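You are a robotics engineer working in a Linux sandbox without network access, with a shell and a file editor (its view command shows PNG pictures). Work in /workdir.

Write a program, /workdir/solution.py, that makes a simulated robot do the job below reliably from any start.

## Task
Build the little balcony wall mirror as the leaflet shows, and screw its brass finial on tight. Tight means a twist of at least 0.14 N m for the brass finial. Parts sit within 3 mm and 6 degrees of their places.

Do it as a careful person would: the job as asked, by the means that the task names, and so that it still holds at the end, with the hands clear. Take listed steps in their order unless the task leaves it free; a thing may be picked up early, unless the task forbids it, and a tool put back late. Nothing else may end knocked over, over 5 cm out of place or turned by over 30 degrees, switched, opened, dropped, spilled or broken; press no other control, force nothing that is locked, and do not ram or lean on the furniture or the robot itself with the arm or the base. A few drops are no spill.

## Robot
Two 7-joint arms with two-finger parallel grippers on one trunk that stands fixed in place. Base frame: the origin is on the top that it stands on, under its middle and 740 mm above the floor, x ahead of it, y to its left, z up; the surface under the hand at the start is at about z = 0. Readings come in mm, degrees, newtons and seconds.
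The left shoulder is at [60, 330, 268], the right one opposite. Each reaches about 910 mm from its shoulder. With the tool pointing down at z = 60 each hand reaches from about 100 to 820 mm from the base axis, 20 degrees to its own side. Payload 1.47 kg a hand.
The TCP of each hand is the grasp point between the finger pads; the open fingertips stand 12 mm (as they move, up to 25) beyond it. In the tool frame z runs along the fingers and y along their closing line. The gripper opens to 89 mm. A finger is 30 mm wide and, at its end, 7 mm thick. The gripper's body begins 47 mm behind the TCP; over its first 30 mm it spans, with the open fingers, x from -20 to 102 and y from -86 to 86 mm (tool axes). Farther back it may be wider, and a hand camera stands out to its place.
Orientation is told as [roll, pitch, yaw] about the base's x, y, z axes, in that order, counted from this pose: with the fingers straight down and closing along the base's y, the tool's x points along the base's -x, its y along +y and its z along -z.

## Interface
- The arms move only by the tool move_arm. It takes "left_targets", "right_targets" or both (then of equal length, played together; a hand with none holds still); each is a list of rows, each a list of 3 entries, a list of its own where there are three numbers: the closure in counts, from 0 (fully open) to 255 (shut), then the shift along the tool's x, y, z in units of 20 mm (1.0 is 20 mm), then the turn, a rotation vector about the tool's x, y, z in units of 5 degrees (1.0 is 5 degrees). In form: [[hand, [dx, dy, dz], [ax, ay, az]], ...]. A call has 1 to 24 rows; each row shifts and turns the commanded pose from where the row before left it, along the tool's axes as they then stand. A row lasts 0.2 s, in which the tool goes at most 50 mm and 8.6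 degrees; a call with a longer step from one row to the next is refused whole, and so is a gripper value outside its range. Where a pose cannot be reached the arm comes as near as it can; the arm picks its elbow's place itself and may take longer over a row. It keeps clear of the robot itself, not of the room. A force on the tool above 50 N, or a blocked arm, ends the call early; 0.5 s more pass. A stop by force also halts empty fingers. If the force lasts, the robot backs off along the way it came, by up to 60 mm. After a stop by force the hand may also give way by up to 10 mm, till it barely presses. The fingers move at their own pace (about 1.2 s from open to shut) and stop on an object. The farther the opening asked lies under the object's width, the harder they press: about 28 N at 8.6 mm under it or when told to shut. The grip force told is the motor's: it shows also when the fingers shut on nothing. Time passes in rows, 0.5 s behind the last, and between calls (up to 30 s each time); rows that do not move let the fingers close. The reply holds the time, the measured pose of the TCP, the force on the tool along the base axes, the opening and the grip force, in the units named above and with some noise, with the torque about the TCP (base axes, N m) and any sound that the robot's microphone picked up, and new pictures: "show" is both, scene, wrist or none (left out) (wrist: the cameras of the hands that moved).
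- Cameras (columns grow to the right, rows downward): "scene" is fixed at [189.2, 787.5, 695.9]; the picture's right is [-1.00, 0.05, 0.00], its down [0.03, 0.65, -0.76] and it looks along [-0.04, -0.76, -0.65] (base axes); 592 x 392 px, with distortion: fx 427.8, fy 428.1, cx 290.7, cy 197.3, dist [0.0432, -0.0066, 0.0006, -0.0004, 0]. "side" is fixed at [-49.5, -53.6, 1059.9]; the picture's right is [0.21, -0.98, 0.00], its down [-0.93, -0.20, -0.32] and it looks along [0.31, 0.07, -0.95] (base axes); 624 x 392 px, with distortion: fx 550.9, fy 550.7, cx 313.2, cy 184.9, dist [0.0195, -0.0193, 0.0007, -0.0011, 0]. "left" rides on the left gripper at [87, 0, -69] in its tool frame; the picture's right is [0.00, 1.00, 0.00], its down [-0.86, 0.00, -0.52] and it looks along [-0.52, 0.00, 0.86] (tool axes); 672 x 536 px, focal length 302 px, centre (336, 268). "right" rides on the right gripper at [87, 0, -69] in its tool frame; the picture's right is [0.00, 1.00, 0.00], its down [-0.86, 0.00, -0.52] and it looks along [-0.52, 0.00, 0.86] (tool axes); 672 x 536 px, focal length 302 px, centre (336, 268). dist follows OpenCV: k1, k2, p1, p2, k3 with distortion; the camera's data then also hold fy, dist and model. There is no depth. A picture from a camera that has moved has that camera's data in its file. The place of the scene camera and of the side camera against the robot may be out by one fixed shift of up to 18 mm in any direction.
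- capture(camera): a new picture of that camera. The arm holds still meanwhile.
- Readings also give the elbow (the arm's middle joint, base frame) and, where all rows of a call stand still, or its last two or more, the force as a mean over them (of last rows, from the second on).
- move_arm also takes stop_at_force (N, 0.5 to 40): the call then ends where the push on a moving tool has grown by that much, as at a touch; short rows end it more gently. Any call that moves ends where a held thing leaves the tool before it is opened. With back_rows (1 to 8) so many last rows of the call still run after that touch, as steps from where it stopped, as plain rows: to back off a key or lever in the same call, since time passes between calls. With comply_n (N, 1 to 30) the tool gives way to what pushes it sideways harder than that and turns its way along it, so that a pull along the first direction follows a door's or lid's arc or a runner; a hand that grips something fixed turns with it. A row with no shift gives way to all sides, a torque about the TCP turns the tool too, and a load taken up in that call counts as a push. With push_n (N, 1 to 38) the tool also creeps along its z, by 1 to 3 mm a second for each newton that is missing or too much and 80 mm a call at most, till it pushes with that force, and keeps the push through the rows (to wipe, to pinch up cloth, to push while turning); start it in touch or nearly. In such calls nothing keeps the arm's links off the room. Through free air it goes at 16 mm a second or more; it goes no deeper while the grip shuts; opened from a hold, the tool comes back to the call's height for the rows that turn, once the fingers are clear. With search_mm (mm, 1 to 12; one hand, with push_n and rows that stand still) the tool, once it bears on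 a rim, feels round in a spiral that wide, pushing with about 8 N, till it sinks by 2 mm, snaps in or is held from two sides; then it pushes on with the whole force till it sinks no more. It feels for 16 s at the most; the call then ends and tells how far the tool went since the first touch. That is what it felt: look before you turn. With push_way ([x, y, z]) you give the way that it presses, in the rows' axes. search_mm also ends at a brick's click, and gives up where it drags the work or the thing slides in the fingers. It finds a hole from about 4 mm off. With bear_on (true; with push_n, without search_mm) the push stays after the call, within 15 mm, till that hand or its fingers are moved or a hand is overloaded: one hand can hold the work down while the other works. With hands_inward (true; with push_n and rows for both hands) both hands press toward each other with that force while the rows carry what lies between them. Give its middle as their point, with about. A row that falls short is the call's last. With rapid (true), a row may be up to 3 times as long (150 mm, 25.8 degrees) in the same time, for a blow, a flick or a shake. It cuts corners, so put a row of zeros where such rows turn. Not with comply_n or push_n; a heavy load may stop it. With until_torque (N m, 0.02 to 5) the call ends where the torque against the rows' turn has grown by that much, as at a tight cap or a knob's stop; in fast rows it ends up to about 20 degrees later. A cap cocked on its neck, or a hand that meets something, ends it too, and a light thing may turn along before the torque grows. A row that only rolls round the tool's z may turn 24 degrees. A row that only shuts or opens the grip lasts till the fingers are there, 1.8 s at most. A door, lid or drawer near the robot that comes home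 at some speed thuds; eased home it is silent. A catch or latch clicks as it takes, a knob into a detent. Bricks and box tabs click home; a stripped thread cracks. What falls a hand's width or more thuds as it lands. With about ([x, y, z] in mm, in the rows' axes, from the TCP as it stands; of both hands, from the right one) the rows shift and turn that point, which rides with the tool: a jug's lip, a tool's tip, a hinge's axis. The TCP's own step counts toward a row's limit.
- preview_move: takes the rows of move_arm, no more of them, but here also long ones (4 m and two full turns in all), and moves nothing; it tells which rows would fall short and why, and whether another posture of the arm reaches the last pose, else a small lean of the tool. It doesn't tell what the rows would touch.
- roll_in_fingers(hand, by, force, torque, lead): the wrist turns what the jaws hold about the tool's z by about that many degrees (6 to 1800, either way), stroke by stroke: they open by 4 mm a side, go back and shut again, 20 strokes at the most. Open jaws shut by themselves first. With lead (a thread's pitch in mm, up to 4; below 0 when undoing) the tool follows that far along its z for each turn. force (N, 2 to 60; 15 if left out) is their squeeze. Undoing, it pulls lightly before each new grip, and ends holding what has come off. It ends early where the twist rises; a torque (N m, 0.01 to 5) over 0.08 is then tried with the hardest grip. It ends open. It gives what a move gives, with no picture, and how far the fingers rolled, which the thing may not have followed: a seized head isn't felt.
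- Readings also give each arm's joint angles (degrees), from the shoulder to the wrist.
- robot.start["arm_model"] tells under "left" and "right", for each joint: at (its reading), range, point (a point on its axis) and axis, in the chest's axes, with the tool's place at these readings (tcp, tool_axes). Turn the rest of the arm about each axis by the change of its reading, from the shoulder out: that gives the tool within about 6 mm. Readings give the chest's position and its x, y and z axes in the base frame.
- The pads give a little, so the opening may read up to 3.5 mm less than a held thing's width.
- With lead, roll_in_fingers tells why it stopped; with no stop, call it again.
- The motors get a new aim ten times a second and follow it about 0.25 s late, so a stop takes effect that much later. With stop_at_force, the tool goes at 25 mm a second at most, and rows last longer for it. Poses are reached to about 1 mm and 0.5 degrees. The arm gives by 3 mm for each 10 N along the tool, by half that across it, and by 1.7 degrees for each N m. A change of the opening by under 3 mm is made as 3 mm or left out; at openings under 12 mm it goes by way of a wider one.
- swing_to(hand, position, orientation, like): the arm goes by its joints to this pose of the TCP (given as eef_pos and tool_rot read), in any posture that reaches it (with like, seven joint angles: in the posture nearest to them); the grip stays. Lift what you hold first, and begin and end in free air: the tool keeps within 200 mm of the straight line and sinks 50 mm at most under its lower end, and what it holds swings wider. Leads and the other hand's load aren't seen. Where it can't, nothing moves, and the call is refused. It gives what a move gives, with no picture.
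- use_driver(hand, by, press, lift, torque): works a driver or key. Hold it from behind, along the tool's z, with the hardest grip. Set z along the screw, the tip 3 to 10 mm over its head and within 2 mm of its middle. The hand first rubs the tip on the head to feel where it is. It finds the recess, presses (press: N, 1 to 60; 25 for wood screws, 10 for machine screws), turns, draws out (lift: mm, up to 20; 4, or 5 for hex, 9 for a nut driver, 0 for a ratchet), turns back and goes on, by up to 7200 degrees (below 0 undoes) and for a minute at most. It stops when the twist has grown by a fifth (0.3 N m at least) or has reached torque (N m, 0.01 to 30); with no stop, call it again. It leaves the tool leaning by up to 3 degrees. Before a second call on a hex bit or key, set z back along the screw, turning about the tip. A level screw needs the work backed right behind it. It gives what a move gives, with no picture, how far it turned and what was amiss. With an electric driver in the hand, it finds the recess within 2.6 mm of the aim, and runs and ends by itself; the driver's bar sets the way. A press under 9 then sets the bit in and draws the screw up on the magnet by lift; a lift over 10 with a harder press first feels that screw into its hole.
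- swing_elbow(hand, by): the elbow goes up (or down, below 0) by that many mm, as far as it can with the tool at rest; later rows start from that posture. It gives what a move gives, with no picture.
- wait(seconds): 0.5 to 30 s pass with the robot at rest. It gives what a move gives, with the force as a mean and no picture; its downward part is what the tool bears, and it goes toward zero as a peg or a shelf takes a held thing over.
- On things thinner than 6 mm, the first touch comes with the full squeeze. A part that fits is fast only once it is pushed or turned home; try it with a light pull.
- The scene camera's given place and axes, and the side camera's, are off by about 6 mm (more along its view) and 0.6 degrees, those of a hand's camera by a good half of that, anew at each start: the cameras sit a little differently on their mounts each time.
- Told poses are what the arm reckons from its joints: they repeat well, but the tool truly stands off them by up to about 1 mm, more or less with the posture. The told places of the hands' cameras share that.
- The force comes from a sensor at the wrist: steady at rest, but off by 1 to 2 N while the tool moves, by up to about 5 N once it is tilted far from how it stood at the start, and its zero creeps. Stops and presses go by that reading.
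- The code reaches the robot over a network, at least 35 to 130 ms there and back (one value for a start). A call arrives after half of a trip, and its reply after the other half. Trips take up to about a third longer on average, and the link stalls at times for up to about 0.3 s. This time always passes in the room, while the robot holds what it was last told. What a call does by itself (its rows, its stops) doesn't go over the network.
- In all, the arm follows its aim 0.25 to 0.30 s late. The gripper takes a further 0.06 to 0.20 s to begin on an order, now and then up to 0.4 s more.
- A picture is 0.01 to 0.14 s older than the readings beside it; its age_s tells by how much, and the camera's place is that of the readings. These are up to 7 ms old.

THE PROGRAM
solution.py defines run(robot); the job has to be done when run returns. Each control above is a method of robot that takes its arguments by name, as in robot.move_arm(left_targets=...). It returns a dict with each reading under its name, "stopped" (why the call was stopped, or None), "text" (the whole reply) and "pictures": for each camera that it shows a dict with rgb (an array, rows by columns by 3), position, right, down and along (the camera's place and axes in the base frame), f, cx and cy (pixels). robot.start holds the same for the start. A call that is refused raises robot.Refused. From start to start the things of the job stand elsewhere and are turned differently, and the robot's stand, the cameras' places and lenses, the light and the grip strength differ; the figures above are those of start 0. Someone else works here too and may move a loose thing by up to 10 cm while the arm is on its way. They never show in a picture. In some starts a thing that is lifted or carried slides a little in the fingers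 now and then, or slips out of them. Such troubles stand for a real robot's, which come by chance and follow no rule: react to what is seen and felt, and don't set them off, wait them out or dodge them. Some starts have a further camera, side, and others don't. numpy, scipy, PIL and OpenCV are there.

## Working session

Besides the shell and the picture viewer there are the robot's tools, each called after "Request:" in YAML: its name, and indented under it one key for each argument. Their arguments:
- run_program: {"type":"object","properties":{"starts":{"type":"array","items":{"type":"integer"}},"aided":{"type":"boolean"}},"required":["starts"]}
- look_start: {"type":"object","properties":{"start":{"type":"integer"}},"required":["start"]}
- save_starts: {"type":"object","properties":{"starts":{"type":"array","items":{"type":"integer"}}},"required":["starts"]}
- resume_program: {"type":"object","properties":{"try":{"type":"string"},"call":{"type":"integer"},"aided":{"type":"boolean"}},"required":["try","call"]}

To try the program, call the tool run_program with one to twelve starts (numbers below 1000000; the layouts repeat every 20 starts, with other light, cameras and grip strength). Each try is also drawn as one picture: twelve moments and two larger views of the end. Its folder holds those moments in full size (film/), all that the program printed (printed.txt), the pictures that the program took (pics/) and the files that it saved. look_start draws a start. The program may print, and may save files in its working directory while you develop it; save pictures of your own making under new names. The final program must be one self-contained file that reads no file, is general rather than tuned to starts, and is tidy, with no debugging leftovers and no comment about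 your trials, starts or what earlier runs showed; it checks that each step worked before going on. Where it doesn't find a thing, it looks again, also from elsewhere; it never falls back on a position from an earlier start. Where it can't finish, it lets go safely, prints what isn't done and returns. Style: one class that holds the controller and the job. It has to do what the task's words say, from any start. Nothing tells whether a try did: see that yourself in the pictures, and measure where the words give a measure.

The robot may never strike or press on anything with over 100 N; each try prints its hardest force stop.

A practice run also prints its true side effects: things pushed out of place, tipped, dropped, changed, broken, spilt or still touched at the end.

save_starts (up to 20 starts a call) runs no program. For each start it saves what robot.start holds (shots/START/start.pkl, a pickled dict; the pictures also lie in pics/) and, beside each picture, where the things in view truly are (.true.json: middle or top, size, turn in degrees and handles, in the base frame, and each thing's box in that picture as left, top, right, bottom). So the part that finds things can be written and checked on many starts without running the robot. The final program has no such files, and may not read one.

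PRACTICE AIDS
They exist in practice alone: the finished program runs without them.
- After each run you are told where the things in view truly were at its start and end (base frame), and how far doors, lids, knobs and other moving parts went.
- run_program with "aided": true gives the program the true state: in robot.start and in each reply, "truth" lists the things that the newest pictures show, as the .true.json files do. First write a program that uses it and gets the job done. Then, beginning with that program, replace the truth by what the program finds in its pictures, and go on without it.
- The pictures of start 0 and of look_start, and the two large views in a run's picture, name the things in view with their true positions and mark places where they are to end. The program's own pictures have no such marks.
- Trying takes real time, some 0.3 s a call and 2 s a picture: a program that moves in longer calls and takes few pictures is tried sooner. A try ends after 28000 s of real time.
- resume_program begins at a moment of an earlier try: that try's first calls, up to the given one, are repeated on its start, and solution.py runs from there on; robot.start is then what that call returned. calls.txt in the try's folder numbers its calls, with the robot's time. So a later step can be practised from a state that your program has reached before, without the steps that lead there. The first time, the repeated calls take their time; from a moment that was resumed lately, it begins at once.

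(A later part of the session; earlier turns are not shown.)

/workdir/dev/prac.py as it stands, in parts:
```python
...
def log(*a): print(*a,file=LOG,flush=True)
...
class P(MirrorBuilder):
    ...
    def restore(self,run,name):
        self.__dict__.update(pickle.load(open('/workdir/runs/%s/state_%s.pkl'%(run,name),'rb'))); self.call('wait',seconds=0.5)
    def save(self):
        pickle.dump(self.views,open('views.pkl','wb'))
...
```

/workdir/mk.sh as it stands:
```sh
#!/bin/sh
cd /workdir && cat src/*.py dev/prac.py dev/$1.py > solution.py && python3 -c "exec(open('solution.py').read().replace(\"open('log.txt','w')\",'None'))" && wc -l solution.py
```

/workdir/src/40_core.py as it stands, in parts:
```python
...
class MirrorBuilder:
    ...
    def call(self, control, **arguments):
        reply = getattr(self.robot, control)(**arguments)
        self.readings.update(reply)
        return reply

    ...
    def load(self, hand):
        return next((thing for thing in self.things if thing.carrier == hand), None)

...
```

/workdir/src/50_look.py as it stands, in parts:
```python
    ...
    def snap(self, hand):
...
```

```bash
cd /workdir && cat src/60_handle.py dev/prac.py dev/run_a.py dev/run_x.py dev/ed.py dev/lg.sh dev/sv.py
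```

```text
    # ------------------------------------------------------------ choosing where to take hold

    def awkwardness(self, hand, tool, gaps, obstacles, least):
        """The cost of coming straight down to this pose; infinite where the least room or the reach is lacking."""
        room = 10.0
        for gap, rise in [(gap, 0) for gap in gaps] + [(max(gaps), rise) for rise in (8, 18, 35, 70, 130)]:
            points, margins = hand_cloud(gap)
            room = clearance(carry(tool, points) + UP * rise, margins, obstacles, room)
            if room < least:
                return np.inf
        angles = descent(self.arms[hand], tool, 110)
        if angles is None or any(max(apart(tool, other)) < 4 for other in self.out_of_reach[hand]):
            return np.inf
        return 20 / (max(room, 0) + 1) - 1.8 + max(0, 30 - np.abs(self.arms[hand].limits.T - angles).min()) / 12

    def reaches(self, hand, tool, straight=False):
        """Asks the robot whether the hand gets there, in any posture or straight from where it is."""
        step = untwist(inverse(self.tool(hand)) @ tool)
        row = [self.closures[hand], (step[:3] / 20).tolist(), (step[3:] / 5).tolist()]
        text = self.call("preview_move", **{hand + "_targets": [row]})["text"]
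        if "every row is in reach" in text or (not straight and "another posture of the arm reaches" in text):
            return True
        self.out_of_reach[hand].append(tool)
        return False

    def ranked(self, hand, options, gaps, obstacles, least):
        """Of the options, each with a tool pose and a cost, those that have room, the cheapest first."""
        rated = []
        for option in sorted(options, key=lambda option: option.cost):
            if sum(other.cost < option.cost + 1.5 for other in rated) > 3:
                break
            option.cost += self.awkwardness(hand, option.tool, gaps, obstacles, least)
            if option.cost < np.inf:
                rated.append(option)
        return sorted(rated, key=lambda option: option.cost)

    def seatings(self, hand, step, hold, width, without, least=1.5):
        """The ways to bring a part that lies so in the hand to its seat; best is to face the sill's front."""
        options = []
        for turn in likenesses(step.kind):
            tool = self.sill.pose @ step.seat @ turn @ inverse(hold)
            facing = np.cos(np.radians(heading_of(tool) - bearing(self.sill.pose[:3, 1])))
            options.append(Record(tool=tool, seat=step.seat @ turn, cost=1 - facing))
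        return self.ranked(hand, options, (width, width + 10), self.obstacles(hand, without), least)

    def plan_grasp(self, hand, thing, grasps, sequel):
        """The cheapest grasp, counting the cheapest of the ways on from there that the sequel lists."""
        plans, obstacles, own = [], self.obstacles(hand, thing), self.solids_of([thing])
        for choice in sorted(grasps, key=lambda choice: choice.cost) + [None]:
            while plans and (choice is None or plans[0].cost < choice.cost + 4):
                plan = plans.pop(0)
                if self.reaches(hand, plan.tool):
                    return plan
            if choice is None:
                return None
            gap = choice.width + 16
            tools = [thing.pose @ turn @ choice.tool for turn in likenesses(thing.kind)]
            options = [Record(tool=tool, grasp=choice, cost=choice.cost + tilt_of(tool @ FINGERS_DOWN) / 30)
                       for tool in tools if abs(tool[2, 1]) < 0.1 and tool[2, 2] < -0.4]
            if options and clearance(carry(options[0].tool, hand_cloud(gap)[0]), 0.0, own) > 3:
                options = self.ranked(hand, options, (choice.width, gap), obstacles, 1.5)
                for onward in sequel(choice)[:1] if options else ():
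                    plans += [Record(tool=option.tool, grasp=choice, cost=option.cost + onward.cost) for option in options]
                    plans.sort(key=lambda plan: plan.cost)

    # ------------------------------------------------------------ picking up

    def find_again(self, hand, kind, plan):
        """Looks once more; gives the thing and the tool's pose for it, or None if the plan no longer holds."""
        view = self.snap(hand)
        self.review(view)
        options = [(thing, thing.pose @ turn @ plan.grasp.tool) for thing in self.loose(kind)
                   if self.track(view, thing) for turn in likenesses(kind)]
        for thing, tool in sorted(options, key=lambda option: sum(apart(option[1], plan.tool)))[:1]:
            gaps = (plan.grasp.width, plan.grasp.width + 16)
            cost = self.awkwardness(hand, tool, gaps, self.obstacles(hand, thing), 0.0)
            if max(apart(tool, plan.tool)) < 10 and cost < np.inf and self.reaches(hand, tool, True):
                return thing, tool
        return None

    def pick(self, hand, kind, choose):
        """Takes a loose thing of this kind by the grasp that choose plans for it, and lifts it."""
        for _ in range(6):
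            for hand in (hand, OTHER[hand]):
                thing = self.locate(hand, kind)
                self.park(OTHER[hand])
                plan = choose(hand, thing)
                if plan:
                    break
            else:
                raise RuntimeError(f"there is no way to take the {kind}")
            self.set_gap(hand, plan.grasp.width + 16)
            self.travel(hand, shifted(plan.tool, UP * 110))
            found = self.find_again(hand, kind, plan)
            if found:
                thing, plan.tool = found
                top = carry(thing.pose, SHAPES[kind].points)[:, 2].max()
                lowest = carry(plan.tool, hand_cloud(plan.grasp.width + 16)[0])[:, 2].min()
                self.move(hand, shifted(plan.tool, UP * (top - lowest + 12)))
                found = self.find_again(hand, kind, plan)
            if found:
                self.grip(hand, *found, plan.grasp.width)
                return hand
        raise RuntimeError(f"the {kind} is not where it seems to be")

    def grip(self, hand, thing, tool, width):
        self.move(hand, shifted(tool, UP * (self.tool(hand)[2, 3] - tool[2, 3] - 4)))
        self.move(hand, tool, 4.0, stop_at_force=6)
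        self.set_gap(hand, 0)
        if not width - 4 < self.gap(hand) < width + 2:
            self.set_gap(hand, width + 16)
            raise RuntimeError(f"the fingers missed the {thing.kind}")
        thing.carrier, thing.width = hand, width
        thing.pose = thing.taken = inverse(self.tool(hand)) @ thing.pose
        self.move(hand, shifted(tool, UP * 15), 4.0)
        self.move(hand, shifted(tool, UP * 60))
        self.check_hold(self.snap(hand))

    def check_hold(self, view):
        """Finds how the part lies between the fingers: as it was taken, unless it has plainly slid."""
        thing = self.load(view.hand)
        if view.gap < thing.width - 4:
            raise RuntimeError(f"the {thing.kind} has slipped out")
        pads = view.tool @ frame((0, 0, fingertip(view.gap) - 8))
        blockers = [(view.tool, gripper_solids(view.gap + 7)[0])]
        result, slid = (fit(view, SHAPES[thing.kind], view.tool @ thing.taken, pads, spread, blockers)
                        for spread in ((0.4, 0.7, 0.3, 0.4, 0.5, 0.4), (0.8, 0.7, 4, 0.4, 5, 0.4)))
        if slid.match > result.match + 0.1:
            result, thing.taken = slid, inverse(view.tool) @ slid.pose
        if result.match < GLIMPSED:
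            raise RuntimeError(f"the {thing.kind} has slipped")
        thing.pose = inverse(view.tool) @ result.pose
        return result

    # ------------------------------------------------------------ putting down

    def press_down(self, hand, goal, force=3):
        """Sinks gently to the goal. Tells how far above it the hand has stopped."""
        self.play(hand, self.rows(hand, goal, 1.5, 1.0), stop_at_force=force)
        return self.tool(hand)[2, 3] - goal[2, 3]

    def feel_in(self, hand, goal, slack):
        """Sinks to within the slack of the goal; wherever the part meets a rim, it is lifted and tried beside."""
        thing, best, hops = self.load(hand), np.inf, iter(())
        while True:
            short = self.press_down(hand, goal)
            if short < slack:
                return short
            if short < best - 1.5:
                best, middle, hops = short, goal, iter(HOPS)
            hop = next(hops, None)
            if hop is None or self.gap(hand) < thing.width - 4:
                raise RuntimeError(f"the {thing.kind} does not go into its seat")
            goal = shifted(middle, carry(frame(yaw=heading_of(middle)), hop))
            self.move(hand, shifted(self.tool(hand), 2 * UP))
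            self.move(hand, shifted(goal, (best + 2) * UP))

    def let_go(self, hand, carrier, pose):
        thing = self.load(hand)
        self.set_gap(hand, thing.width + 10)
        thing.carrier, thing.pose = carrier, pose
        self.move(hand, shifted(self.tool(hand), UP * 25), 8.0)
        self.move(hand, shifted(self.tool(hand), UP * 60))

    def line_up(self, hand, step):
        """Brings the part over its seat. Gives the seat, turned as the part is."""
        thing = self.load(hand)
        for _ in range(5):
            self.locate(hand, "sill")
            plans = self.seatings(hand, step, thing.pose, thing.width, thing, -1.5)
            plan = next((plan for plan in plans if self.reaches(hand, plan.tool)), None)
            if plan is None:
                raise RuntimeError(f"the {hand} hand finds no way to the seat of the {step.kind}")
            ahead = carry(frame(yaw=heading_of(plan.tool)), (80 * (step.kind == "canopy"), 0, 0))
            self.travel(hand, shifted(plan.tool, ahead + UP * (step.entry + 70)))
            for rise in (8, 5):
                view = self.snap(hand)
                self.check_hold(view)
                in_view = visible_contour(view, self.shape_of("sill"), self.sill.pose, self.blockers(view, [self.sill]))[1]
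                if not self.track(view, self.sill) and (rise == 8 or in_view > 0.3):
                    self.sill.trust = 0.0
                    self.review(view, [("sill",)])
                    break
                goal = self.sill.pose @ plan.seat @ inverse(thing.pose)
                if max(apart(goal, plan.tool)) > 10 or not self.reaches(hand, goal, True):
                    break
                self.move(hand, shifted(goal, UP * (step.entry + rise)), 5.0, stop_at_force=6)
            else:
                return plan.seat
        raise RuntimeError("the sill is not where it seems to be")

    def wedge_in(self, hand, step, goal):
        """Dips a railing's corner into the slot and slides it to the slot's end. Gives the goal from there."""
        hold, (slope, back) = self.load(hand).pose, WEDGES[step.kind]
        end = np.sign(inverse(hold)[0, 3]) if SHAPES[step.kind].period == 180 else -1
        corner = hold @ frame((end * SHAPES[step.kind].hull[:, 0].max(), 0, 0))
        tilt = corner @ frame(pitch=end * slope) @ inverse(corner)
        along = end * (goal @ hold)[:3, 0]
        dipped = shifted(goal @ tilt, 3.5 * UP - back * along)
        self.move(hand, shifted(dipped, UP * (step.entry + 1.5)))
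        self.feel_in(hand, dipped, 1.5)
        self.play(hand, self.rows(hand, shifted(self.tool(hand), (back + 0.6) * along), 1.5), stop_at_force=2.5)
        return shifted(goal, (1, 1, 0) * (self.tool(hand) @ inverse(tilt) - goal)[:3, 3])

    def insert(self, hand, step):
        seat, thing = self.line_up(hand, step), self.load(hand)
        goal = self.sill.pose @ seat @ inverse(thing.pose)
        if step.kind in WEDGES:
            goal = self.wedge_in(hand, step, goal)
        if self.feel_in(hand, shifted(goal, -5 * UP), 7.5) < 0.7:
            raise RuntimeError(f"the {step.kind} meets no seat")
        self.let_go(hand, "sill", seat)
        self.check_seat(hand, thing)

    def check_seat(self, hand, thing):
        view = self.snap(hand)
        self.track(view, self.sill)
        seat = self.place_of(thing)
        middle = frame(carry(seat, SHAPES[thing.kind].middle))
        result = fit(view, SHAPES[thing.kind], seat, middle, (1, 1, 2, 1, 1, 1), self.blockers(view, [thing]))
        return result, apart(seat, result.pose)

    def add(self, step):
        def choose(hand, thing):
            return self.plan_grasp(hand, thing, GRASPS[step.kind],
                                   lambda choice: self.seatings(hand, step, inverse(choice.tool), choice.width, thing))

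        self.insert(self.pick(step.hand, step.kind, choose), step)


# ---- practice wrapper (logging only)
import pickle,time,traceback
np.set_printoptions(precision=1,suppress=True,linewidth=200)
KIND={'mirror wall sill':'sill','short railing':'short railing','long railing':'long railing','turned pillar':'pillar','red canopy':'canopy','white dome':'dome','brass finial':'finial','balcony mirror leaflet':'leaflet','canopy tray':'canopy tray','railing tray':'railing tray'}
LOG=open('log.txt','w')
def log(*a): print(*a,file=LOG,flush=True)
def brief(p): return '%s y%.1f t%.1f'%(p[:3,3].round(1),bearing(p[:3,0]) if tilt_of(p)<45 or abs(p[2,0])<0.5 else bearing(p[:3,2]),tilt_of(p))
_fit=fit; FITS=[]
def fit(view,model,guess,pivot,spread,*a,**k):
    r=_fit(view,model,guess,pivot,spread,*a,**k); return r
class P(MirrorBuilder):
    n=0; views=None
    def call(self,control,**a):
        try: r=super().call(control,**a)
        except self.robot.Refused as e: log('   REFUSED',control,str(e)[:200]); raise
        self.n+=1
        h=a.get('hand') or ('left' if 'left_targets' in a else 'right')
        if control=='preview_move': 'every row' in r['text'] or 'another posture' in r['text'] or log('   #%d preview'%self.n,r['text'][:200])
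        elif control!='capture' and ((r['stopped'] and 'as much as was asked' not in r['stopped']) or set(a)-{'left_targets','right_targets','hand','position','orientation','like','stop_at_force'} or 'sound' in r['text'].lower() or 'hear' in r['text'].lower()):
            log('   #%d t%.0f'%(self.n,r['time']),control,{k:v for k,v in a.items() if 'targets' not in k and k not in('hand','position','orientation','like')},'->',np.array(r[h+'_eef_pos']),'F',np.array(r[h+'_force']),'gap',r[h+'_finger_gap'],'|',r['stopped'],'|',' '.join(l for l in r['text'].split('\n') if not l.startswith(('left_','right_','time','chest','left joints','right joints','stopped')))[:260])
        return r
    def snap(self,hand):
        v=super().snap(hand); v.n=self.n
        self.views=self.views or {}
        self.views[self.n]=dict(camera=v.camera,focal=v.focal,centre=v.centre,tool=v.tool,gap=v.gap,hand=hand,gains=np.median(self.casts[hand],axis=0),truth=self.readings.get('truth'),readings={k:x for k,x in self.readings.items() if k.startswith(('left_','right_'))},before=[(t.kind,self.place_of(t),t.carrier,t.trust) for t in self.things])
        self.last=self.n
        return v
    def note(self,view):
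        self.views[view.n]['after']=[(t.kind,self.place_of(t),t.carrier,t.trust) for t in self.things]; self.views[view.n]['camera']=view.camera
    def review(self,view,*a,**k):
        t0=time.process_time(); super().review(view,*a,**k); self.note(view)
        if not (a or k): log('#%d review %s %.1fs:'%(view.n,view.hand,time.process_time()-t0),' '.join('%s%s:%.2f%s'%(t.kind[:3],t.kind.split()[-1][0],t.trust,self.err(t,view)) for t in sorted(self.things,key=lambda t:list(SHAPES).index(t.kind)) if not t.carrier))
    def err(self,t,view):
        tr=[x for x in self.views[view.n]['truth'] or [] if KIND.get(x['name'])==t.kind]
        if not tr or t.kind=='leaflet': return ''
        m=SHAPES[t.kind]; pts=surface(m.solids,400.); c=carry(self.place_of(t),(pts.min(0)+pts.max(0))/2)
        x=min(tr,key=lambda x:norm(c-x['centre'])); e=norm(c-x['centre']); dy=wrapped(bearing(self.place_of(t)[:3,0])-x['yaw']) if m.period else 0
        if m.period==180: dy=wrapped(2*dy)/2
        return '(e%.0f,%.0f)'%(e,dy) if e>2.5 or abs(dy)>2.5 else ''
    def survey(self,hand):
        super().survey(hand); log('calibrated',hand,untwist(self.mounts[hand]).round(1).tolist(),'sill',brief(self.sill.pose))
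    def stash(self,name):
        pickle.dump({k:getattr(self,k) for k in ('things','mounts','casts','closures','upset','out_of_reach','arms','n')},open('state_%s.pkl'%name,'wb')); log('STASH',name,'call',self.n)
    def restore(self,run,name):
        self.__dict__.update(pickle.load(open('/workdir/runs/%s/state_%s.pkl'%(run,name),'rb'))); self.call('wait',seconds=0.5)
    def save(self):
        pickle.dump(self.views,open('views.pkl','wb'))
    def plan_grasp(self,hand,thing,*a):
        t0=time.process_time(); n=self.n; p=super().plan_grasp(hand,thing,*a)
        log('plan',hand,thing.kind,brief(thing.pose),'%.1fs %d previews'%(time.process_time()-t0,self.n-n),p and ('cost %.1f tool %s hd %.0f lean %.0f local %s'%(p.cost,p.tool[:3,3],bearing(p.tool[:3,1])-90,np.degrees(np.arcsin(p.tool[2,0])),p.grasp.tool[:3,3])))
        return p
    def check_hold(self,view):
        t=self.load(view.hand)
        try: r=super().check_hold(view)
        finally: self.note(view)
        log('#%d hold'%view.n,t.kind,'m%.2f s%.2f'%(r.match,r.seen),r.change.round(2).tolist(),'gap',view.gap); return r
    def check_seat(self,hand,thing):
        r=super().check_seat(hand,thing); self.views[self.last]['after']=[(t.kind,self.place_of(t),t.carrier,t.trust) for t in self.things]
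        log('#%d SEAT'%self.last,thing.kind,'m%.2f s%.2f'%(r[0].match,r[0].seen),r[0].change.round(1).tolist()); return r
    def track(self,view,thing):
        old=thing.pose; r=super().track(view,thing)
        if thing.kind=='sill' and self.load(view.hand): log('#%d sill'%view.n,r,'%.2f'%thing.trust,untwist(inverse(old)@thing.pose).round(2).tolist(),'z%.2f'%thing.pose[2,3])
        return r
    def press_down(self,hand,goal,*a,**k):
        r=super().press_down(hand,goal,*a,**k); log('PRESS',self.load(hand).kind,'short %.1f'%r,'at',self.tool(hand)[:3,3].round(2).tolist(),'F',self.readings[hand+'_force'],'T',self.readings[hand+'_torque'],'#%d'%self.n); return r
def run(robot):
    b=P(robot)
    try:
        b.survey('right'); b.survey('left')
        for t in b.things: log(t.kind,brief(t.pose),round(t.trust,2),round(t.lead,2))
        for i,s in enumerate(STEPS[:7]):
            b.stash(i); log('==== STEP',s.kind); b.add(s)
        b.stash(7); print('done')
    except Exception: log(traceback.format_exc()); print(traceback.format_exc()[-100:])
    b.save()
def run(robot):
    b=P(robot); b.restore('019_start5','f'); hand,goal=pickle.load(open('/workdir/runs/019_start5/goal.pkl','rb'))
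    def st(r): log('   yaw %.1f'%r[hand+'_tool_rot'][2],'T',r[hand+'_torque'],'F',r[hand+'_force'],'z',r[hand+'_eef_pos'][2],r.get('fingers rolled'),[ (t['yaw'],t['centre']) for t in r['truth'] if t['name'] in('mirror wall sill','brass finial')])
    try:
        for i in range(3):
            r=b.call('roll_in_fingers',hand=hand,by=1800,lead=1.0,torque=0.06); st(r)
            if r['stopped']: break
        log(list(r.keys())); b.snap(hand); st(b.readings); log([t for t in b.readings['truth'] if t['name']=='brass finial'])
        b.set_gap(hand,0); st(b.readings); b.stash('g')
        for i in range(14):
            r=b.call('move_arm',**{hand+'_targets':[[255,[0,0,0],[0,0,0.4]]]*2},push_n=12); b.snap(hand); st(b.readings)
            if abs(r[hand+'_torque'][2])>0.3: break
    except Exception: log(traceback.format_exc()); print(traceback.format_exc()[-100:])
    b.save()
def sub(path,old,new):
    path='/workdir/src/'+[f for f in __import__('os').listdir('/workdir/src') if f.startswith(path)][0] if path[0].isdigit() else path
    s=open(path).read(); assert s.count(old)==1,(path,old,s.count(old)); open(path,'w').write(s.replace(old,new))
#!/bin/sh
# lg.sh run [from-pattern] [lines]
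sed -n "/${2:-==== STEP}/,\$p" /workdir/runs/$1/log.txt | grep -v " review \|^    [ ~^]*[~^]$\|^  File\|^    [a-z]" | sed 's/ T \[[^]]*\]//' | cut -c1-${W:-170} | head -${3:-60}
# show views: run n1,n2,.. kinds [full]
exec(open('/workdir/dev/lib2.py').read())
ims=[]
args=sys.argv[1:]; full='full' in args; args=[a for a in args if a!='full']
size=(740,600)
if args[0][0]=='x': size=tuple(map(int,args[0][1:].split(','))); args=args[1:]
for run,ns,kinds in zip(args[::3],args[1::3],args[2::3]):
    ns=[int(x) for x in ns.split(',')]; V=runviews(run,ns)
    for n in ns:
        v=V[n]; b=builder(v,'after')
        th=[t for t in b.things if t.kind in kinds.split(',') or (t.carrier in SIDES and 'held' in kinds)]
        ims.append(show(b,v,th,size,'%s #%d'%(v.run,n),full=full))
sheet(ims,min(len(ims),1500//size[0]))
```

View /workdir/start0/pics/000_side.png

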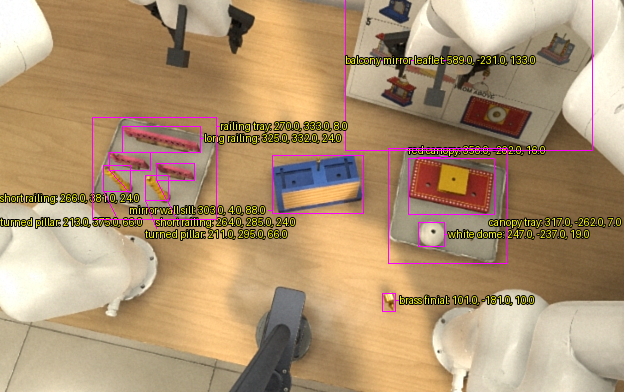

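```bash
cd /workdir && ls runs | tail -12; ls runs/018_start5 | head -30; cat dev/lib2.py; cat dev/t18.py; W=200 dev/lg.sh 021_start5 "#" 40
```

```text
014_start5
015_start0
015_start6
016_start0
016_start6
017_start0
017_start6
018_start4
018_start5
019_start5
020_start5
021_start5
calls.txt
film
film.png
log.txt
pics
printed.txt
solution.py
state_0.pkl
state_1.pkl
state_2.pkl
state_3.pkl
state_4.pkl
state_5.pkl
state_6.pkl
state_7.pkl
views.pkl
import glob,pickle,sys,time
exec(compile(''.join(open(f).read() for f in sorted(glob.glob('/workdir/src/*.py'))),'all_src','exec'))
exec('def overlay'+open('/workdir/dev/lib.py').read().split('def overlay')[1].split('def loadview')[0])
np.set_printoptions(precision=2,suppress=True,linewidth=170)
def runviews(run,only=None):
    run=glob.glob('/workdir/runs/'+run)[0]
    V=pickle.load(open(run+'/views.pkl','rb')); out={}
    F=sorted((f for f in glob.glob(run+'/pics/*.png') if not f.split('/')[-1].startswith('000')),key=lambda f:int(f.split('/')[-1].split('_')[0]))
    if len(F)!=len(V): print('count mismatch',len(F),len(V))
    for (n,d),f in zip(V.items(),F[-len(V):] if len(F)>len(V) else F):
        if only is not None and n not in only: continue
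        im=cv2.imread(f)
        if im is None: continue
        rgb=im[...,::-1]
        out[n]=Record(**d,rgb=rgb,n=n,image=cv2.GaussianBlur(np.float32(rgb*d['gains']),(0,0),0.6),run=run.split('/')[-1])
    return out
def builder(v,state='before'):
    st=pickle.load(open('/workdir/shots/0/start.pkl','rb'))
    b=MirrorBuilder(Record(start=st)); b.readings.update(getattr(v,'readings',{}))
    if not hasattr(v,'readings'):
        o=OTHER[v.hand]; b.readings[o+'_eef_pos']=[300,SIDES[o]*480,440]; b.readings[o+'_joint angles']=joints_for(b.arms[o],tool_pose((300,SIDES[o]*480,440),180))
    if state:
        L=getattr(v,state,v.before)
        sill=[p for k,p,c,t in L if k=='sill']
        for k,p,c,t in L:
            b.things.append(Record(kind=k,pose=inverse(v.tool)@p if c in SIDES else inverse(sill[0])@p if c else p,carrier=c,trust=t,lead=0.0))
    return b
def show(b,v,things,size=(480,400),label='',**k):
    return overlay(v,[(b.shape_of(t.kind),b.place_of(t),b.blockers(v,[t])) for t in things],size,label,**k)
exec(open('/workdir/dev/lib2.py').read())
exec('KIND='+open('/workdir/dev/lib.py').read().split('KIND=')[1].split('def loadview')[0])
import json
np.set_printoptions(precision=0)
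def layout(s):
    st=pickle.load(open(f'/workdir/shots/{s}/start.pkl','rb')); b=MirrorBuilder(Record(start=st)); seen=set()
    for f in glob.glob(f'/workdir/shots/{s}/pics/*.true.json'):
        for t in json.load(open(f))['things']:
            key=(t['name'],tuple(t['centre']))
            if key in seen: continue
            seen.add(key); k,T=truepose(t); b.things.append(Record(kind=k,pose=T,carrier=None,trust=1,lead=0))
    for t in b.things:
        if t.kind in GRASPS: t.pose=b.settled(t.kind,t.pose)
    if not b.loose('leaflet'): b.things.append(Record(kind='leaflet',pose=frame((450,-250,0),yaw=-90)@frame(roll=58),carrier=None,trust=1,lead=0))
    for h in SIDES:
        P=tool_pose((PARK[0],SIDES[h]*PARK[1],PARK[2]),180); b.readings[h+'_eef_pos']=P[:3,3]; b.readings[h+'_tool_rot']=[0,0,180]; b.readings[h+'_joint angles']=joints_for(b.arms[h],P)
    b.reaches=lambda *a:True
    return b
PARK=(250,480,500)
if __name__=='__main__':
  for s in map(int,sys.argv[1].split(',')):
    b=layout(s); out=[]; t0=time.time()
    for st in STEPS[:7]:
        th=b.loose(st.kind)[0]; o=''
        for h in (st.hand,OTHER[st.hand]):
            p=b.plan_grasp(h,th,GRASPS[st.kind],lambda c:b.seatings(h,st,inverse(c.tool),c.width,th))
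            o+=h[0]+('%.0f/%.0f'%(p.cost,np.degrees(np.arcsin(p.tool[2,0]))) if p else '--')+' '
            if p and p.cost<7: break
        out.append(o.ljust(14)); th.carrier='sill'; th.pose=st.seat
    print(s,'|'.join(out),'%.0fs'%(time.time()-t0),flush=True)
   #330 t565 wait {'seconds': 0.5} -> [ 250.  -479.6  499.9] F [-0.6  0.2  0.6] gap 60.5 | None | 
   #331 t631 roll_in_fingers {'by': 1800, 'lead': 1.0, 'torque': 0.06} -> [270.1  98.4 196.1] F [-0.4  0.4  0. ] gap 29.7 | the twist at the wrist rose to the torque asked for | fingers rolled: 723.0 
   yaw 77.6 F [-0.4, 0.4, 0.0] z 196.1 723.0 [(172.0, [271.0, 109.0, 88.0]), (54.0, [270.0, 98.0, 183.0])]
['stopped', 'text', 'time', 'left_eef_pos', 'left_tool_rot', 'left_force', 'left_mean force', 'left_torque', 'left_finger_gap', 'left_gripper_force', 'left_joint angles', 'left_elbow', 'right_eef_pos'
   yaw 77.6 F [-0.4, 0.4, 0.0] z 196.1 723.0 [(172.0, [271.0, 109.0, 88.0]), (54.0, [270.0, 98.0, 183.0])]
[{'name': 'brass finial', 'centre': [270.0, 98.0, 183.0], 'size': [21.0, 21.0, 32.0], 'yaw': 54.0, 'tilt': 0, 'foot_top_z': [167.0, 199.0]}]
   yaw 77.6 F [-0.4, 0.4, 0.2] z 196.1 723.0 [(172.0, [271.0, 109.0, 88.0]), (54.0, [270.0, 98.0, 183.0])]
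STASH g call 333
   #334 t634 move_arm {'push_n': 12} -> [270.   97.4 195.4] F [-5.4  5.3 14.2] gap 19.6 | None | 
   yaw 73.9 F [-5.4, 5.3, 14.2] z 195.4 723.0 [(172.0, [271.0, 108.0, 88.0]), (52.0, [270.0, 97.0, 184.0])]
   #336 t635 move_arm {'push_n': 12} -> [270.2  97.4 195.3] F [-3.4  3.8 10.5] gap 19.6 | None | 
   yaw 70.0 F [-3.4, 3.8, 10.5] z 195.3 723.0 [(172.0, [272.0, 109.0, 88.0]), (48.0, [270.0, 98.0, 183.0])]
   #338 t636 move_arm {'push_n': 12} -> [270.4  97.8 195.1] F [-5.4  3.  12.9] gap 19.6 | None | 
   yaw 65.9 F [-5.4, 3.0, 12.9] z 195.1 723.0 [(172.0, [272.0, 109.0, 88.0]), (45.0, [270.0, 98.0, 183.0])]
   #340 t637 move_arm {'push_n': 12} -> [270.3  97.7 195. ] F [-2.2  3.4 11.8] gap 19.6 | None | 
   yaw 62.0 F [-2.2, 3.4, 11.8] z 195.0 723.0 [(172.0, [272.0, 108.0, 88.0]), (41.0, [270.0, 98.0, 183.0])]
   #342 t638 move_arm {'push_n': 12} -> [270.4  97.6 194.9] F [-2.   3.3 11.8] gap 19.6 | None | 
   yaw 58.3 F [-2.0, 3.3, 11.8] z 194.9 723.0 [(172.0, [272.0, 108.0, 88.0]), (38.0, [270.0, 97.0, 183.0])]
   #344 t639 move_arm {'push_n': 12} -> [270.3  97.4 194.8] F [-2.8  2.8 11.9] gap 19.6 | None | 
   yaw 54.5 F [-2.8, 2.8, 11.9] z 194.8 723.0 [(172.0, [272.0, 108.0, 88.0]), (35.0, [270.0, 97.0, 183.0])]
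   #346 t640 move_arm {'push_n': 12} -> [270.3  97.4 194.5] F [-1.6  2.   9.6] gap 19.6 | None | 
   yaw 50.4 F [-1.6, 2.0, 9.6] z 194.5 723.0 [(172.0, [272.0, 108.0, 88.0]), (32.0, [270.0, 97.0, 183.0])]
   #348 t642 move_arm {'push_n': 12} -> [270.6  97.5 194. ] F [-1.9  1.7  9.8] gap 19.9 | None | 
   yaw 46.1 F [-1.9, 1.7, 9.8] z 194.0 723.0 [(172.0, [272.0, 108.0, 88.0]), (32.0, [270.0, 97.0, 183.0])]
   #350 t643 move_arm {'push_n': 12} -> [270.5  97.5 193. ] F [-2.3  2.8 10.9] gap 20.4 | None | 
   yaw 42.3 F [-2.3, 2.8, 10.9] z 193.0 723.0 [(172.0, [272.0, 108.0, 88.0]), (31.0, [271.0, 97.0, 183.0])]
   #352 t644 move_arm {'push_n': 12} -> [270.4  97.1 192.5] F [-2.1  3.3 10.8] gap 20.4 | None | 
   yaw 38.4 F [-2.1, 3.3, 10.8] z 192.5 723.0 [(172.0, [272.0, 108.0, 88.0]), (31.0, [271.0, 97.0, 183.0])]
   #354 t645 move_arm {'push_n': 12} -> [270.6  97.3 191.4] F [-2.1  2.2  9.6] gap 20.7 | None | 
   yaw 34.0 F [-2.1, 2.2, 9.6] z 191.4 723.0 [(172.0, [272.0, 108.0, 88.0]), (31.0, [271.0, 97.0, 183.0])]
   #356 t646 move_arm {'push_n': 12} -> [270.5  97.4 190.7] F [-1.3  2.6  9.4] gap 20.7 | None | 
   yaw 30.1 F [-1.3, 2.6, 9.4] z 190.7 723.0 [(172.0, [272.0, 108.0, 88.0]), (30.0, [271.0, 97.0, 183.0])]
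   #358 t648 move_arm {'push_n': 12} -> [270.4  97.2 190.5] F [-2.4  3.7 12.2] gap 20.7 | None | 
   yaw 26.2 F [-2.4, 3.7, 12.2] z 190.5 723.0 [(172.0, [272.0, 108.0, 88.0]), (30.0, [271.0, 97.0, 183.0])]
   #360 t649 move_arm {'push_n': 12} -> [270.8  97.3 190.4] F [-2.5  3.4 12.3] gap 20.4 | None | 
   yaw 22.3 F [-2.5, 3.4, 12.3] z 190.4 723.0 [(172.0, [272.0, 108.0, 88.0]), (30.0, [271.0, 97.0, 183.0])]
```

```bash
cd /workdir && grep "yaw " runs/021_start5/log.txt | cut -c1-200; cat runs/020_start5/log.txt | cut -c1-260 | head -30; cat runs/019_start5/log.txt | tail -22 | cut -c1-260; cat runs/021_start5/printed.txt | head
```

```text
   yaw 77.6 T [-0.07, -0.06, 0.0] F [-0.4, 0.4, 0.0] z 196.1 723.0 [(172.0, [271.0, 109.0, 88.0]), (54.0, [270.0, 98.0, 183.0])]
   yaw 77.6 T [-0.07, -0.06, 0.0] F [-0.4, 0.4, 0.0] z 196.1 723.0 [(172.0, [271.0, 109.0, 88.0]), (54.0, [270.0, 98.0, 183.0])]
   yaw 77.6 T [-0.08, -0.07, 0.0] F [-0.4, 0.4, 0.2] z 196.1 723.0 [(172.0, [271.0, 109.0, 88.0]), (54.0, [270.0, 98.0, 183.0])]
   yaw 73.9 T [0.02, 0.02, 0.07] F [-5.4, 5.3, 14.2] z 195.4 723.0 [(172.0, [271.0, 108.0, 88.0]), (52.0, [270.0, 97.0, 184.0])]
   yaw 70.0 T [-0.01, 0.01, 0.12] F [-3.4, 3.8, 10.5] z 195.3 723.0 [(172.0, [272.0, 109.0, 88.0]), (48.0, [270.0, 98.0, 183.0])]
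   yaw 65.9 T [0.0, 0.03, 0.12] F [-5.4, 3.0, 12.9] z 195.1 723.0 [(172.0, [272.0, 109.0, 88.0]), (45.0, [270.0, 98.0, 183.0])]
   yaw 62.0 T [-0.05, 0.01, 0.13] F [-2.2, 3.4, 11.8] z 195.0 723.0 [(172.0, [272.0, 108.0, 88.0]), (41.0, [270.0, 98.0, 183.0])]
   yaw 58.3 T [-0.04, -0.04, 0.14] F [-2.0, 3.3, 11.8] z 194.9 723.0 [(172.0, [272.0, 108.0, 88.0]), (38.0, [270.0, 97.0, 183.0])]
   yaw 54.5 T [-0.04, -0.02, 0.16] F [-2.8, 2.8, 11.9] z 194.8 723.0 [(172.0, [272.0, 108.0, 88.0]), (35.0, [270.0, 97.0, 183.0])]
   yaw 50.4 T [-0.03, 0.0, 0.21] F [-1.6, 2.0, 9.6] z 194.5 723.0 [(172.0, [272.0, 108.0, 88.0]), (32.0, [270.0, 97.0, 183.0])]
   yaw 46.1 T [-0.12, 0.0, 0.18] F [-1.9, 1.7, 9.8] z 194.0 723.0 [(172.0, [272.0, 108.0, 88.0]), (32.0, [270.0, 97.0, 183.0])]
   yaw 42.3 T [-0.03, -0.03, 0.17] F [-2.3, 2.8, 10.9] z 193.0 723.0 [(172.0, [272.0, 108.0, 88.0]), (31.0, [271.0, 97.0, 183.0])]
   yaw 38.4 T [-0.04, -0.04, 0.13] F [-2.1, 3.3, 10.8] z 192.5 723.0 [(172.0, [272.0, 108.0, 88.0]), (31.0, [271.0, 97.0, 183.0])]
   yaw 34.0 T [-0.07, -0.01, 0.1] F [-2.1, 2.2, 9.6] z 191.4 723.0 [(172.0, [272.0, 108.0, 88.0]), (31.0, [271.0, 97.0, 183.0])]
   yaw 30.1 T [-0.03, -0.05, 0.13] F [-1.3, 2.6, 9.4] z 190.7 723.0 [(172.0, [272.0, 108.0, 88.0]), (30.0, [271.0, 97.0, 183.0])]
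   yaw 26.2 T [0.02, 0.01, 0.14] F [-2.4, 3.7, 12.2] z 190.5 723.0 [(172.0, [272.0, 108.0, 88.0]), (30.0, [271.0, 97.0, 183.0])]
   yaw 22.3 T [-0.01, 0.01, 0.11] F [-2.5, 3.4, 12.3] z 190.4 723.0 [(172.0, [272.0, 108.0, 88.0]), (30.0, [271.0, 97.0, 183.0])]
   #330 t481 wait {'seconds': 0.5} -> [ 249.9 -479.7  500. ] F [-0.2  0.2  0.4] gap 60.5 | None | 
   #331 t500 roll_in_fingers {'by': 360, 'lead': 1.0, 'torque': 0.2} -> [268.6  96.4 199. ] F [-0.6  0.6  0.4] gap 30.8 | None | fingers rolled: 360.0 strokes: 3
eft_force: [-0.6, 0.6, 0.4]
left_mean force: [-0.43, 0.61, 0.37]
left_torque: [-0.1, -0.11, 0.0]
left_finger_gap: 30.8
left_gripper_force: 0.1
left_joint angles: [60.9, -30.1, -12.1, 149.2, -6.2, 60.5, -31.6]
left_elbow: [19.9, 425.1, 546.9]
right_eef_pos: [249.9, -479.7, 500.0]
right_tool_rot: [-0.1, 0.0, 179.9]
right_force: [-0.2, 0.3, 0.6]
right_mean force: [-0.23, 0.24, 0.49]
right_torque: [-0.04, -0.02, 0.01]
right_finger_gap: 60.5
right_gripper_force: 0.0
right_joint angles: [-36.2, -33.6, -1.1, 100.5, -0.5, 113.2, -37.3]
right_elbow: [-36.2, -261.0, 541.1]
chest position: [0.2, 0.0, 268.3]
chest axes: [[1.0, 0.0, 0.0], [0.0, 1.0, 0.0], [0.0, 0.0, 1.0]]
fingers rolled: 360.0
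strokes: 3
dict_keys(['stopped', 'text', 'time', 'left_eef_pos', 'left_tool_rot', 'left_force', 'left_mean force', 'left_torque', 'left_finger_gap', 'left_gripper_force', 'left_joint angles', 'left_elbow', 'right_eef_pos', 'right_tool_rot', 'right_force', 'right_mean for
   #333 t564 roll_in_fingers {'by': 1800, 'lead': 1.0, 'torque': 0.2} -> [268.7  95.5 196.5] F [-0.6  0.4  0.2] gap 29.7 | None | fingers rolled: 1080.0 strokes: 7
rce: [-0.6, 0.4, 0.2]
left_mean force: [-0.74, 0.65, 0.42]
left_torque: [-0.08, -0.11, 0.0]
left_finger_gap: 29.7
left_gripper_force: 0.2
left_joint angles: [119.6, -60.3, -56.9, 145.1, -47.1, 82.6, -175.3]
(0, 0)
PRESS finial short 4.8 at [270.0, 96.1, 200.0] F [-0.2, 0.7, 0.6] T [-0.12, -0.02, 0.01] #331
(0.5, 0)
PRESS finial short 5.1 at [269.7, 96.1, 200.3] F [-0.6, 1.1, 0.7] T [-0.12, -0.03, 0.01] #334
(-0.5, 0)
PRESS finial short 5.1 at [269.4, 96.2, 200.3] F [-0.4, 1.9, 0.6] T [-0.1, -0.08, 0.01] #337
(0, 0.5)
PRESS finial short 4.9 at [269.7, 96.6, 200.1] F [-0.3, 0.5, 0.6] T [-0.11, -0.02, -0.01] #340
(0, -0.5)
PRESS finial short 5.0 at [269.5, 96.1, 200.2] F [-0.7, 0.9, -3.6] T [-0.07, -0.06, 0.02] #343
(1, 0)
PRESS finial short 5.3 at [270.0, 95.9, 200.5] F [0.1, 0.3, 0.6] T [-0.1, -0.02, 0.0] #346
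(-1, 0)
PRESS finial short 5.2 at [269.0, 95.8, 200.4] F [0.0, 0.3, 0.8] T [-0.1, -0.07, 0.01] #349
(0, 1)
PRESS finial short 5.1 at [269.8, 96.4, 200.3] F [-0.4, 0.6, 0.6] T [-0.09, -0.07, 0.0] #352
(0, -1)
PRESS finial short 7.5 at [270.5, 94.2, 202.7] F [-0.2, 0.7, 0.9] T [-0.11, -0.03, 0.0] #355
(2, 0)
PRESS finial short 7.5 at [271.5, 95.8, 202.7] F [-0.2, 1.1, 0.9] T [-0.12, -0.03, 0.01] #358
(0, 0)
PRESS finial short 5.1 at [269.1, 96.1, 200.3] F [-0.7, 0.7, 0.8] T [-0.08, -0.07, -0.01] #361
```

View /workdir/runs/021_start5/film.png

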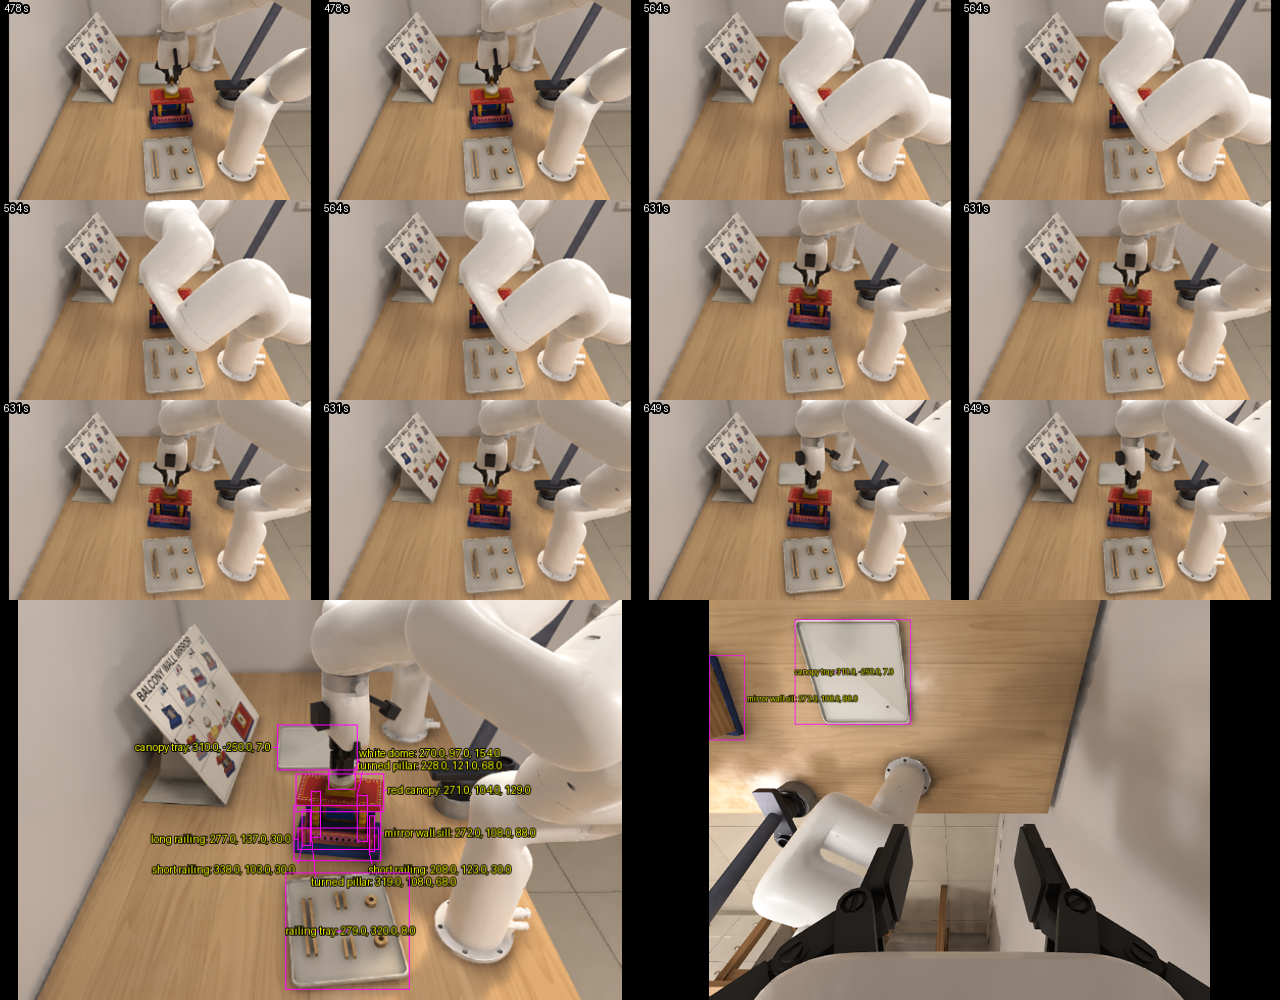

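```bash
cd /workdir && python3 - <<'E'
import pickle,glob
for r in sorted(glob.glob('runs/*/views.pkl')):
    V=pickle.load(open(r,'rb')) or {}
    f=[(d['readings'][d['hand']+'_gripper_force'],round(d['gap'])) for d in V.values() if 'readings' in d and d['readings'][d['hand']+'_gripper_force']>5]
    if f: print(r.split('/')[1],f[::4][:7])
E
cat > dev/run_x.py <<'E'
def run(robot):
    b=P(robot); b.restore('021_start5','g'); hand='left'
    def st(r): log('   yaw %.1f'%r[hand+'_tool_rot'][2],'T',r[hand+'_torque'],'F',r[hand+'_force'],'z',r[hand+'_eef_pos'][2],r[hand+'_finger_gap'],r[hand+'_gripper_force'],[ (t['yaw']) for t in r['truth'] if t['name'] in('mirror wall sill','brass finial')])
    try:
        b.snap(hand); st(b.readings)
        for i in range(14):
            r=b.call('move_arm',**{hand+'_targets':[[255,[0,0,0],[0,0,0.4]]]*2},push_n=6); b.snap(hand); st(b.readings)
            if abs(r[hand+'_torque'][2])>0.3: break
    except Exception: log(traceback.format_exc()); print(traceback.format_exc()[-100:])
    b.save()
E
./mk.sh run_x; grep -n "" runs/021_start5/calls.txt | sed -n '360,372p' | cut -c1-150
```

```text
011_start5 [(26.8, 6)]
014_start0 [(27.7, 6), (27.4, 6)]
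014_start5 [(27.7, 6)]
015_start0 [(27.8, 6), (27.1, 6), (26.9, 6)]
015_start6 [(25.4, 6), (25.8, 6), (25.0, 6)]
016_start0 [(27.3, 6), (27.0, 6), (27.0, 6)]
016_start6 [(25.5, 6), (25.2, 6), (25.4, 6)]
017_start0 [(27.5, 6), (27.5, 6), (27.3, 6), (28.0, 17), (27.5, 54), (26.8, 49)]
017_start6 [(25.8, 6), (25.7, 6), (25.3, 6), (25.6, 17), (25.4, 54)]
018_start4 [(27.1, 6), (27.3, 6), (27.0, 6), (28.2, 16), (27.8, 54), (26.6, 49)]
018_start5 [(26.9, 6), (27.7, 6), (27.1, 6), (28.1, 17), (27.2, 54), (27.1, 51)]
019_start5 [(27.9, 21)]
021_start5 [(28.2, 20), (27.8, 20), (27.7, 20), (27.7, 21)]
1406 solution.py
360:360 477.9 s move_arm
361:361 480.0 s move_arm
362:362 481.1 s wait
363:363 500.2 s roll_in_fingers
364:364 500.3 s capture
365:365 564.4 s roll_in_fingers
366:366 565.4 s wait
367:367 631.2 s roll_in_fingers
368:368 631.3 s capture
369:369 632.5 s move_arm
370:370 633.5 s move_arm
371:371 633.6 s capture
372:372 634.7 s move_arm
```

Request:
resume_program:
  try: "021_start5"
  call: 369
  aided: true

```text
start 5: the program ran to its end; ended at 650 s after 30 calls; force stops 0; side effects: jh finial is still touched; picture: runs/022_start5/film.png
truly, at the start (base frame, mm): mirror wall sill middle [267.0, 106.0, 88.0], turned -175.0 degrees; short railing middle [270.0, 367.0, 24.0], turned -85.0 degrees; short railing middle [278.0, 271.0, 24.0], turned -85.0 degrees; long railing middle [334.0, 324.0, 24.0], turned -85.0 degrees; turned pillar middle [218.0, 355.0, 66.0], turned -85.0 degrees; turned pillar middle [224.0, 275.0, 66.0], turned -85.0 degrees; red canopy middle [349.0, -250.0, 16.0], turned -90.0 degrees; white dome middle [117.0, -194.0, 14.0], turned -102.0 degrees; brass finial middle [248.0, -305.0, 21.0], turned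 -90.0 degrees; railing tray middle [279.0, 320.0, 8.0], turned -85.0 degrees; balcony mirror leaflet middle [592.0, -225.0, 133.0], turned -96.0 degrees; canopy tray middle [310.0, -250.0, 7.0], turned -90.0 degrees
truly, at the end (base frame, mm): mirror wall sill middle [272.0, 108.0, 88.0], turned 171.0 degrees; short railing middle [208.0, 124.0, 30.0], turned -99.0 degrees; short railing middle [338.0, 103.0, 30.0], turned -99.0 degrees; long railing middle [277.0, 137.0, 30.0], turned -9.0 degrees; turned pillar middle [319.0, 108.0, 68.0], turned -70.0 degrees; turned pillar middle [227.0, 122.0, 68.0], turned 31.0 degrees; red canopy middle [271.0, 104.0, 129.0], turned 171.0 degrees; white dome middle [270.0, 97.0, 154.0], turned -69.0 degrees; brass finial middle [270.0, 98.0, 183.0], turned 27.0 degrees; railing tray middle [279.0, 320.0, 8.0], turned -85.0 degrees; canopy tray middle [310.0, -250.0, 7.0], turned -90.0 degrees
```

```bash
cd /workdir; grep "yaw " runs/022_start5/log.txt | cut -c1-200; cat runs/022_start5/printed.txt | head
```

```text
   yaw 77.6 T [-0.06, -0.07, 0.01] F [-0.4, 0.2, 0.2] z 196.2 19.6 28.5 [172.0, 54.0]
   yaw 73.9 T [-0.02, -0.01, 0.07] F [-3.1, 4.0, 8.8] z 196.1 19.6 27.6 [172.0, 51.0]
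   yaw 70.1 T [-0.05, -0.05, 0.12] F [-1.9, 2.5, 4.7] z 196.1 19.6 28.6 [172.0, 47.0]
   yaw 66.2 T [-0.03, 0.0, 0.09] F [-3.2, 3.1, 7.0] z 196.1 19.6 28.2 [172.0, 44.0]
   yaw 62.1 T [-0.03, -0.02, 0.12] F [-2.8, 3.5, 6.8] z 196.0 19.6 27.8 [172.0, 40.0]
   yaw 58.1 T [-0.01, 0.0, 0.15] F [-2.6, 3.5, 7.0] z 196.0 19.6 27.8 [172.0, 37.0]
   yaw 54.1 T [-0.06, -0.02, 0.19] F [-2.9, 0.6, 6.2] z 195.9 19.6 28.0 [172.0, 34.0]
   yaw 50.2 T [-0.05, -0.05, 0.21] F [0.7, -0.3, 3.3] z 195.9 19.6 27.8 [172.0, 30.0]
   yaw 46.4 T [-0.08, -0.04, 0.21] F [-2.9, 0.8, 6.1] z 195.7 19.6 27.4 [171.0, 29.0]
   yaw 42.1 T [-0.08, -0.05, 0.22] F [-0.1, 0.2, 5.3] z 195.4 19.9 27.4 [171.0, 28.0]
   yaw 38.2 T [-0.04, -0.03, 0.18] F [-0.1, 0.8, 5.6] z 195.1 20.4 27.7 [171.0, 28.0]
   yaw 34.1 T [-0.12, -0.11, 0.17] F [-0.9, -0.3, 5.1] z 194.6 20.7 27.7 [171.0, 27.0]
   yaw 30.2 T [-0.09, -0.1, 0.14] F [-0.1, 0.1, 5.3] z 194.3 20.7 27.9 [171.0, 27.0]
   yaw 26.1 T [-0.07, -0.06, 0.12] F [0.2, 0.7, 5.7] z 194.1 20.7 27.7 [171.0, 27.0]
   yaw 22.0 T [-0.08, -0.06, 0.1] F [-0.1, -0.5, 5.1] z 193.8 20.7 28.1 [171.0, 27.0]
```

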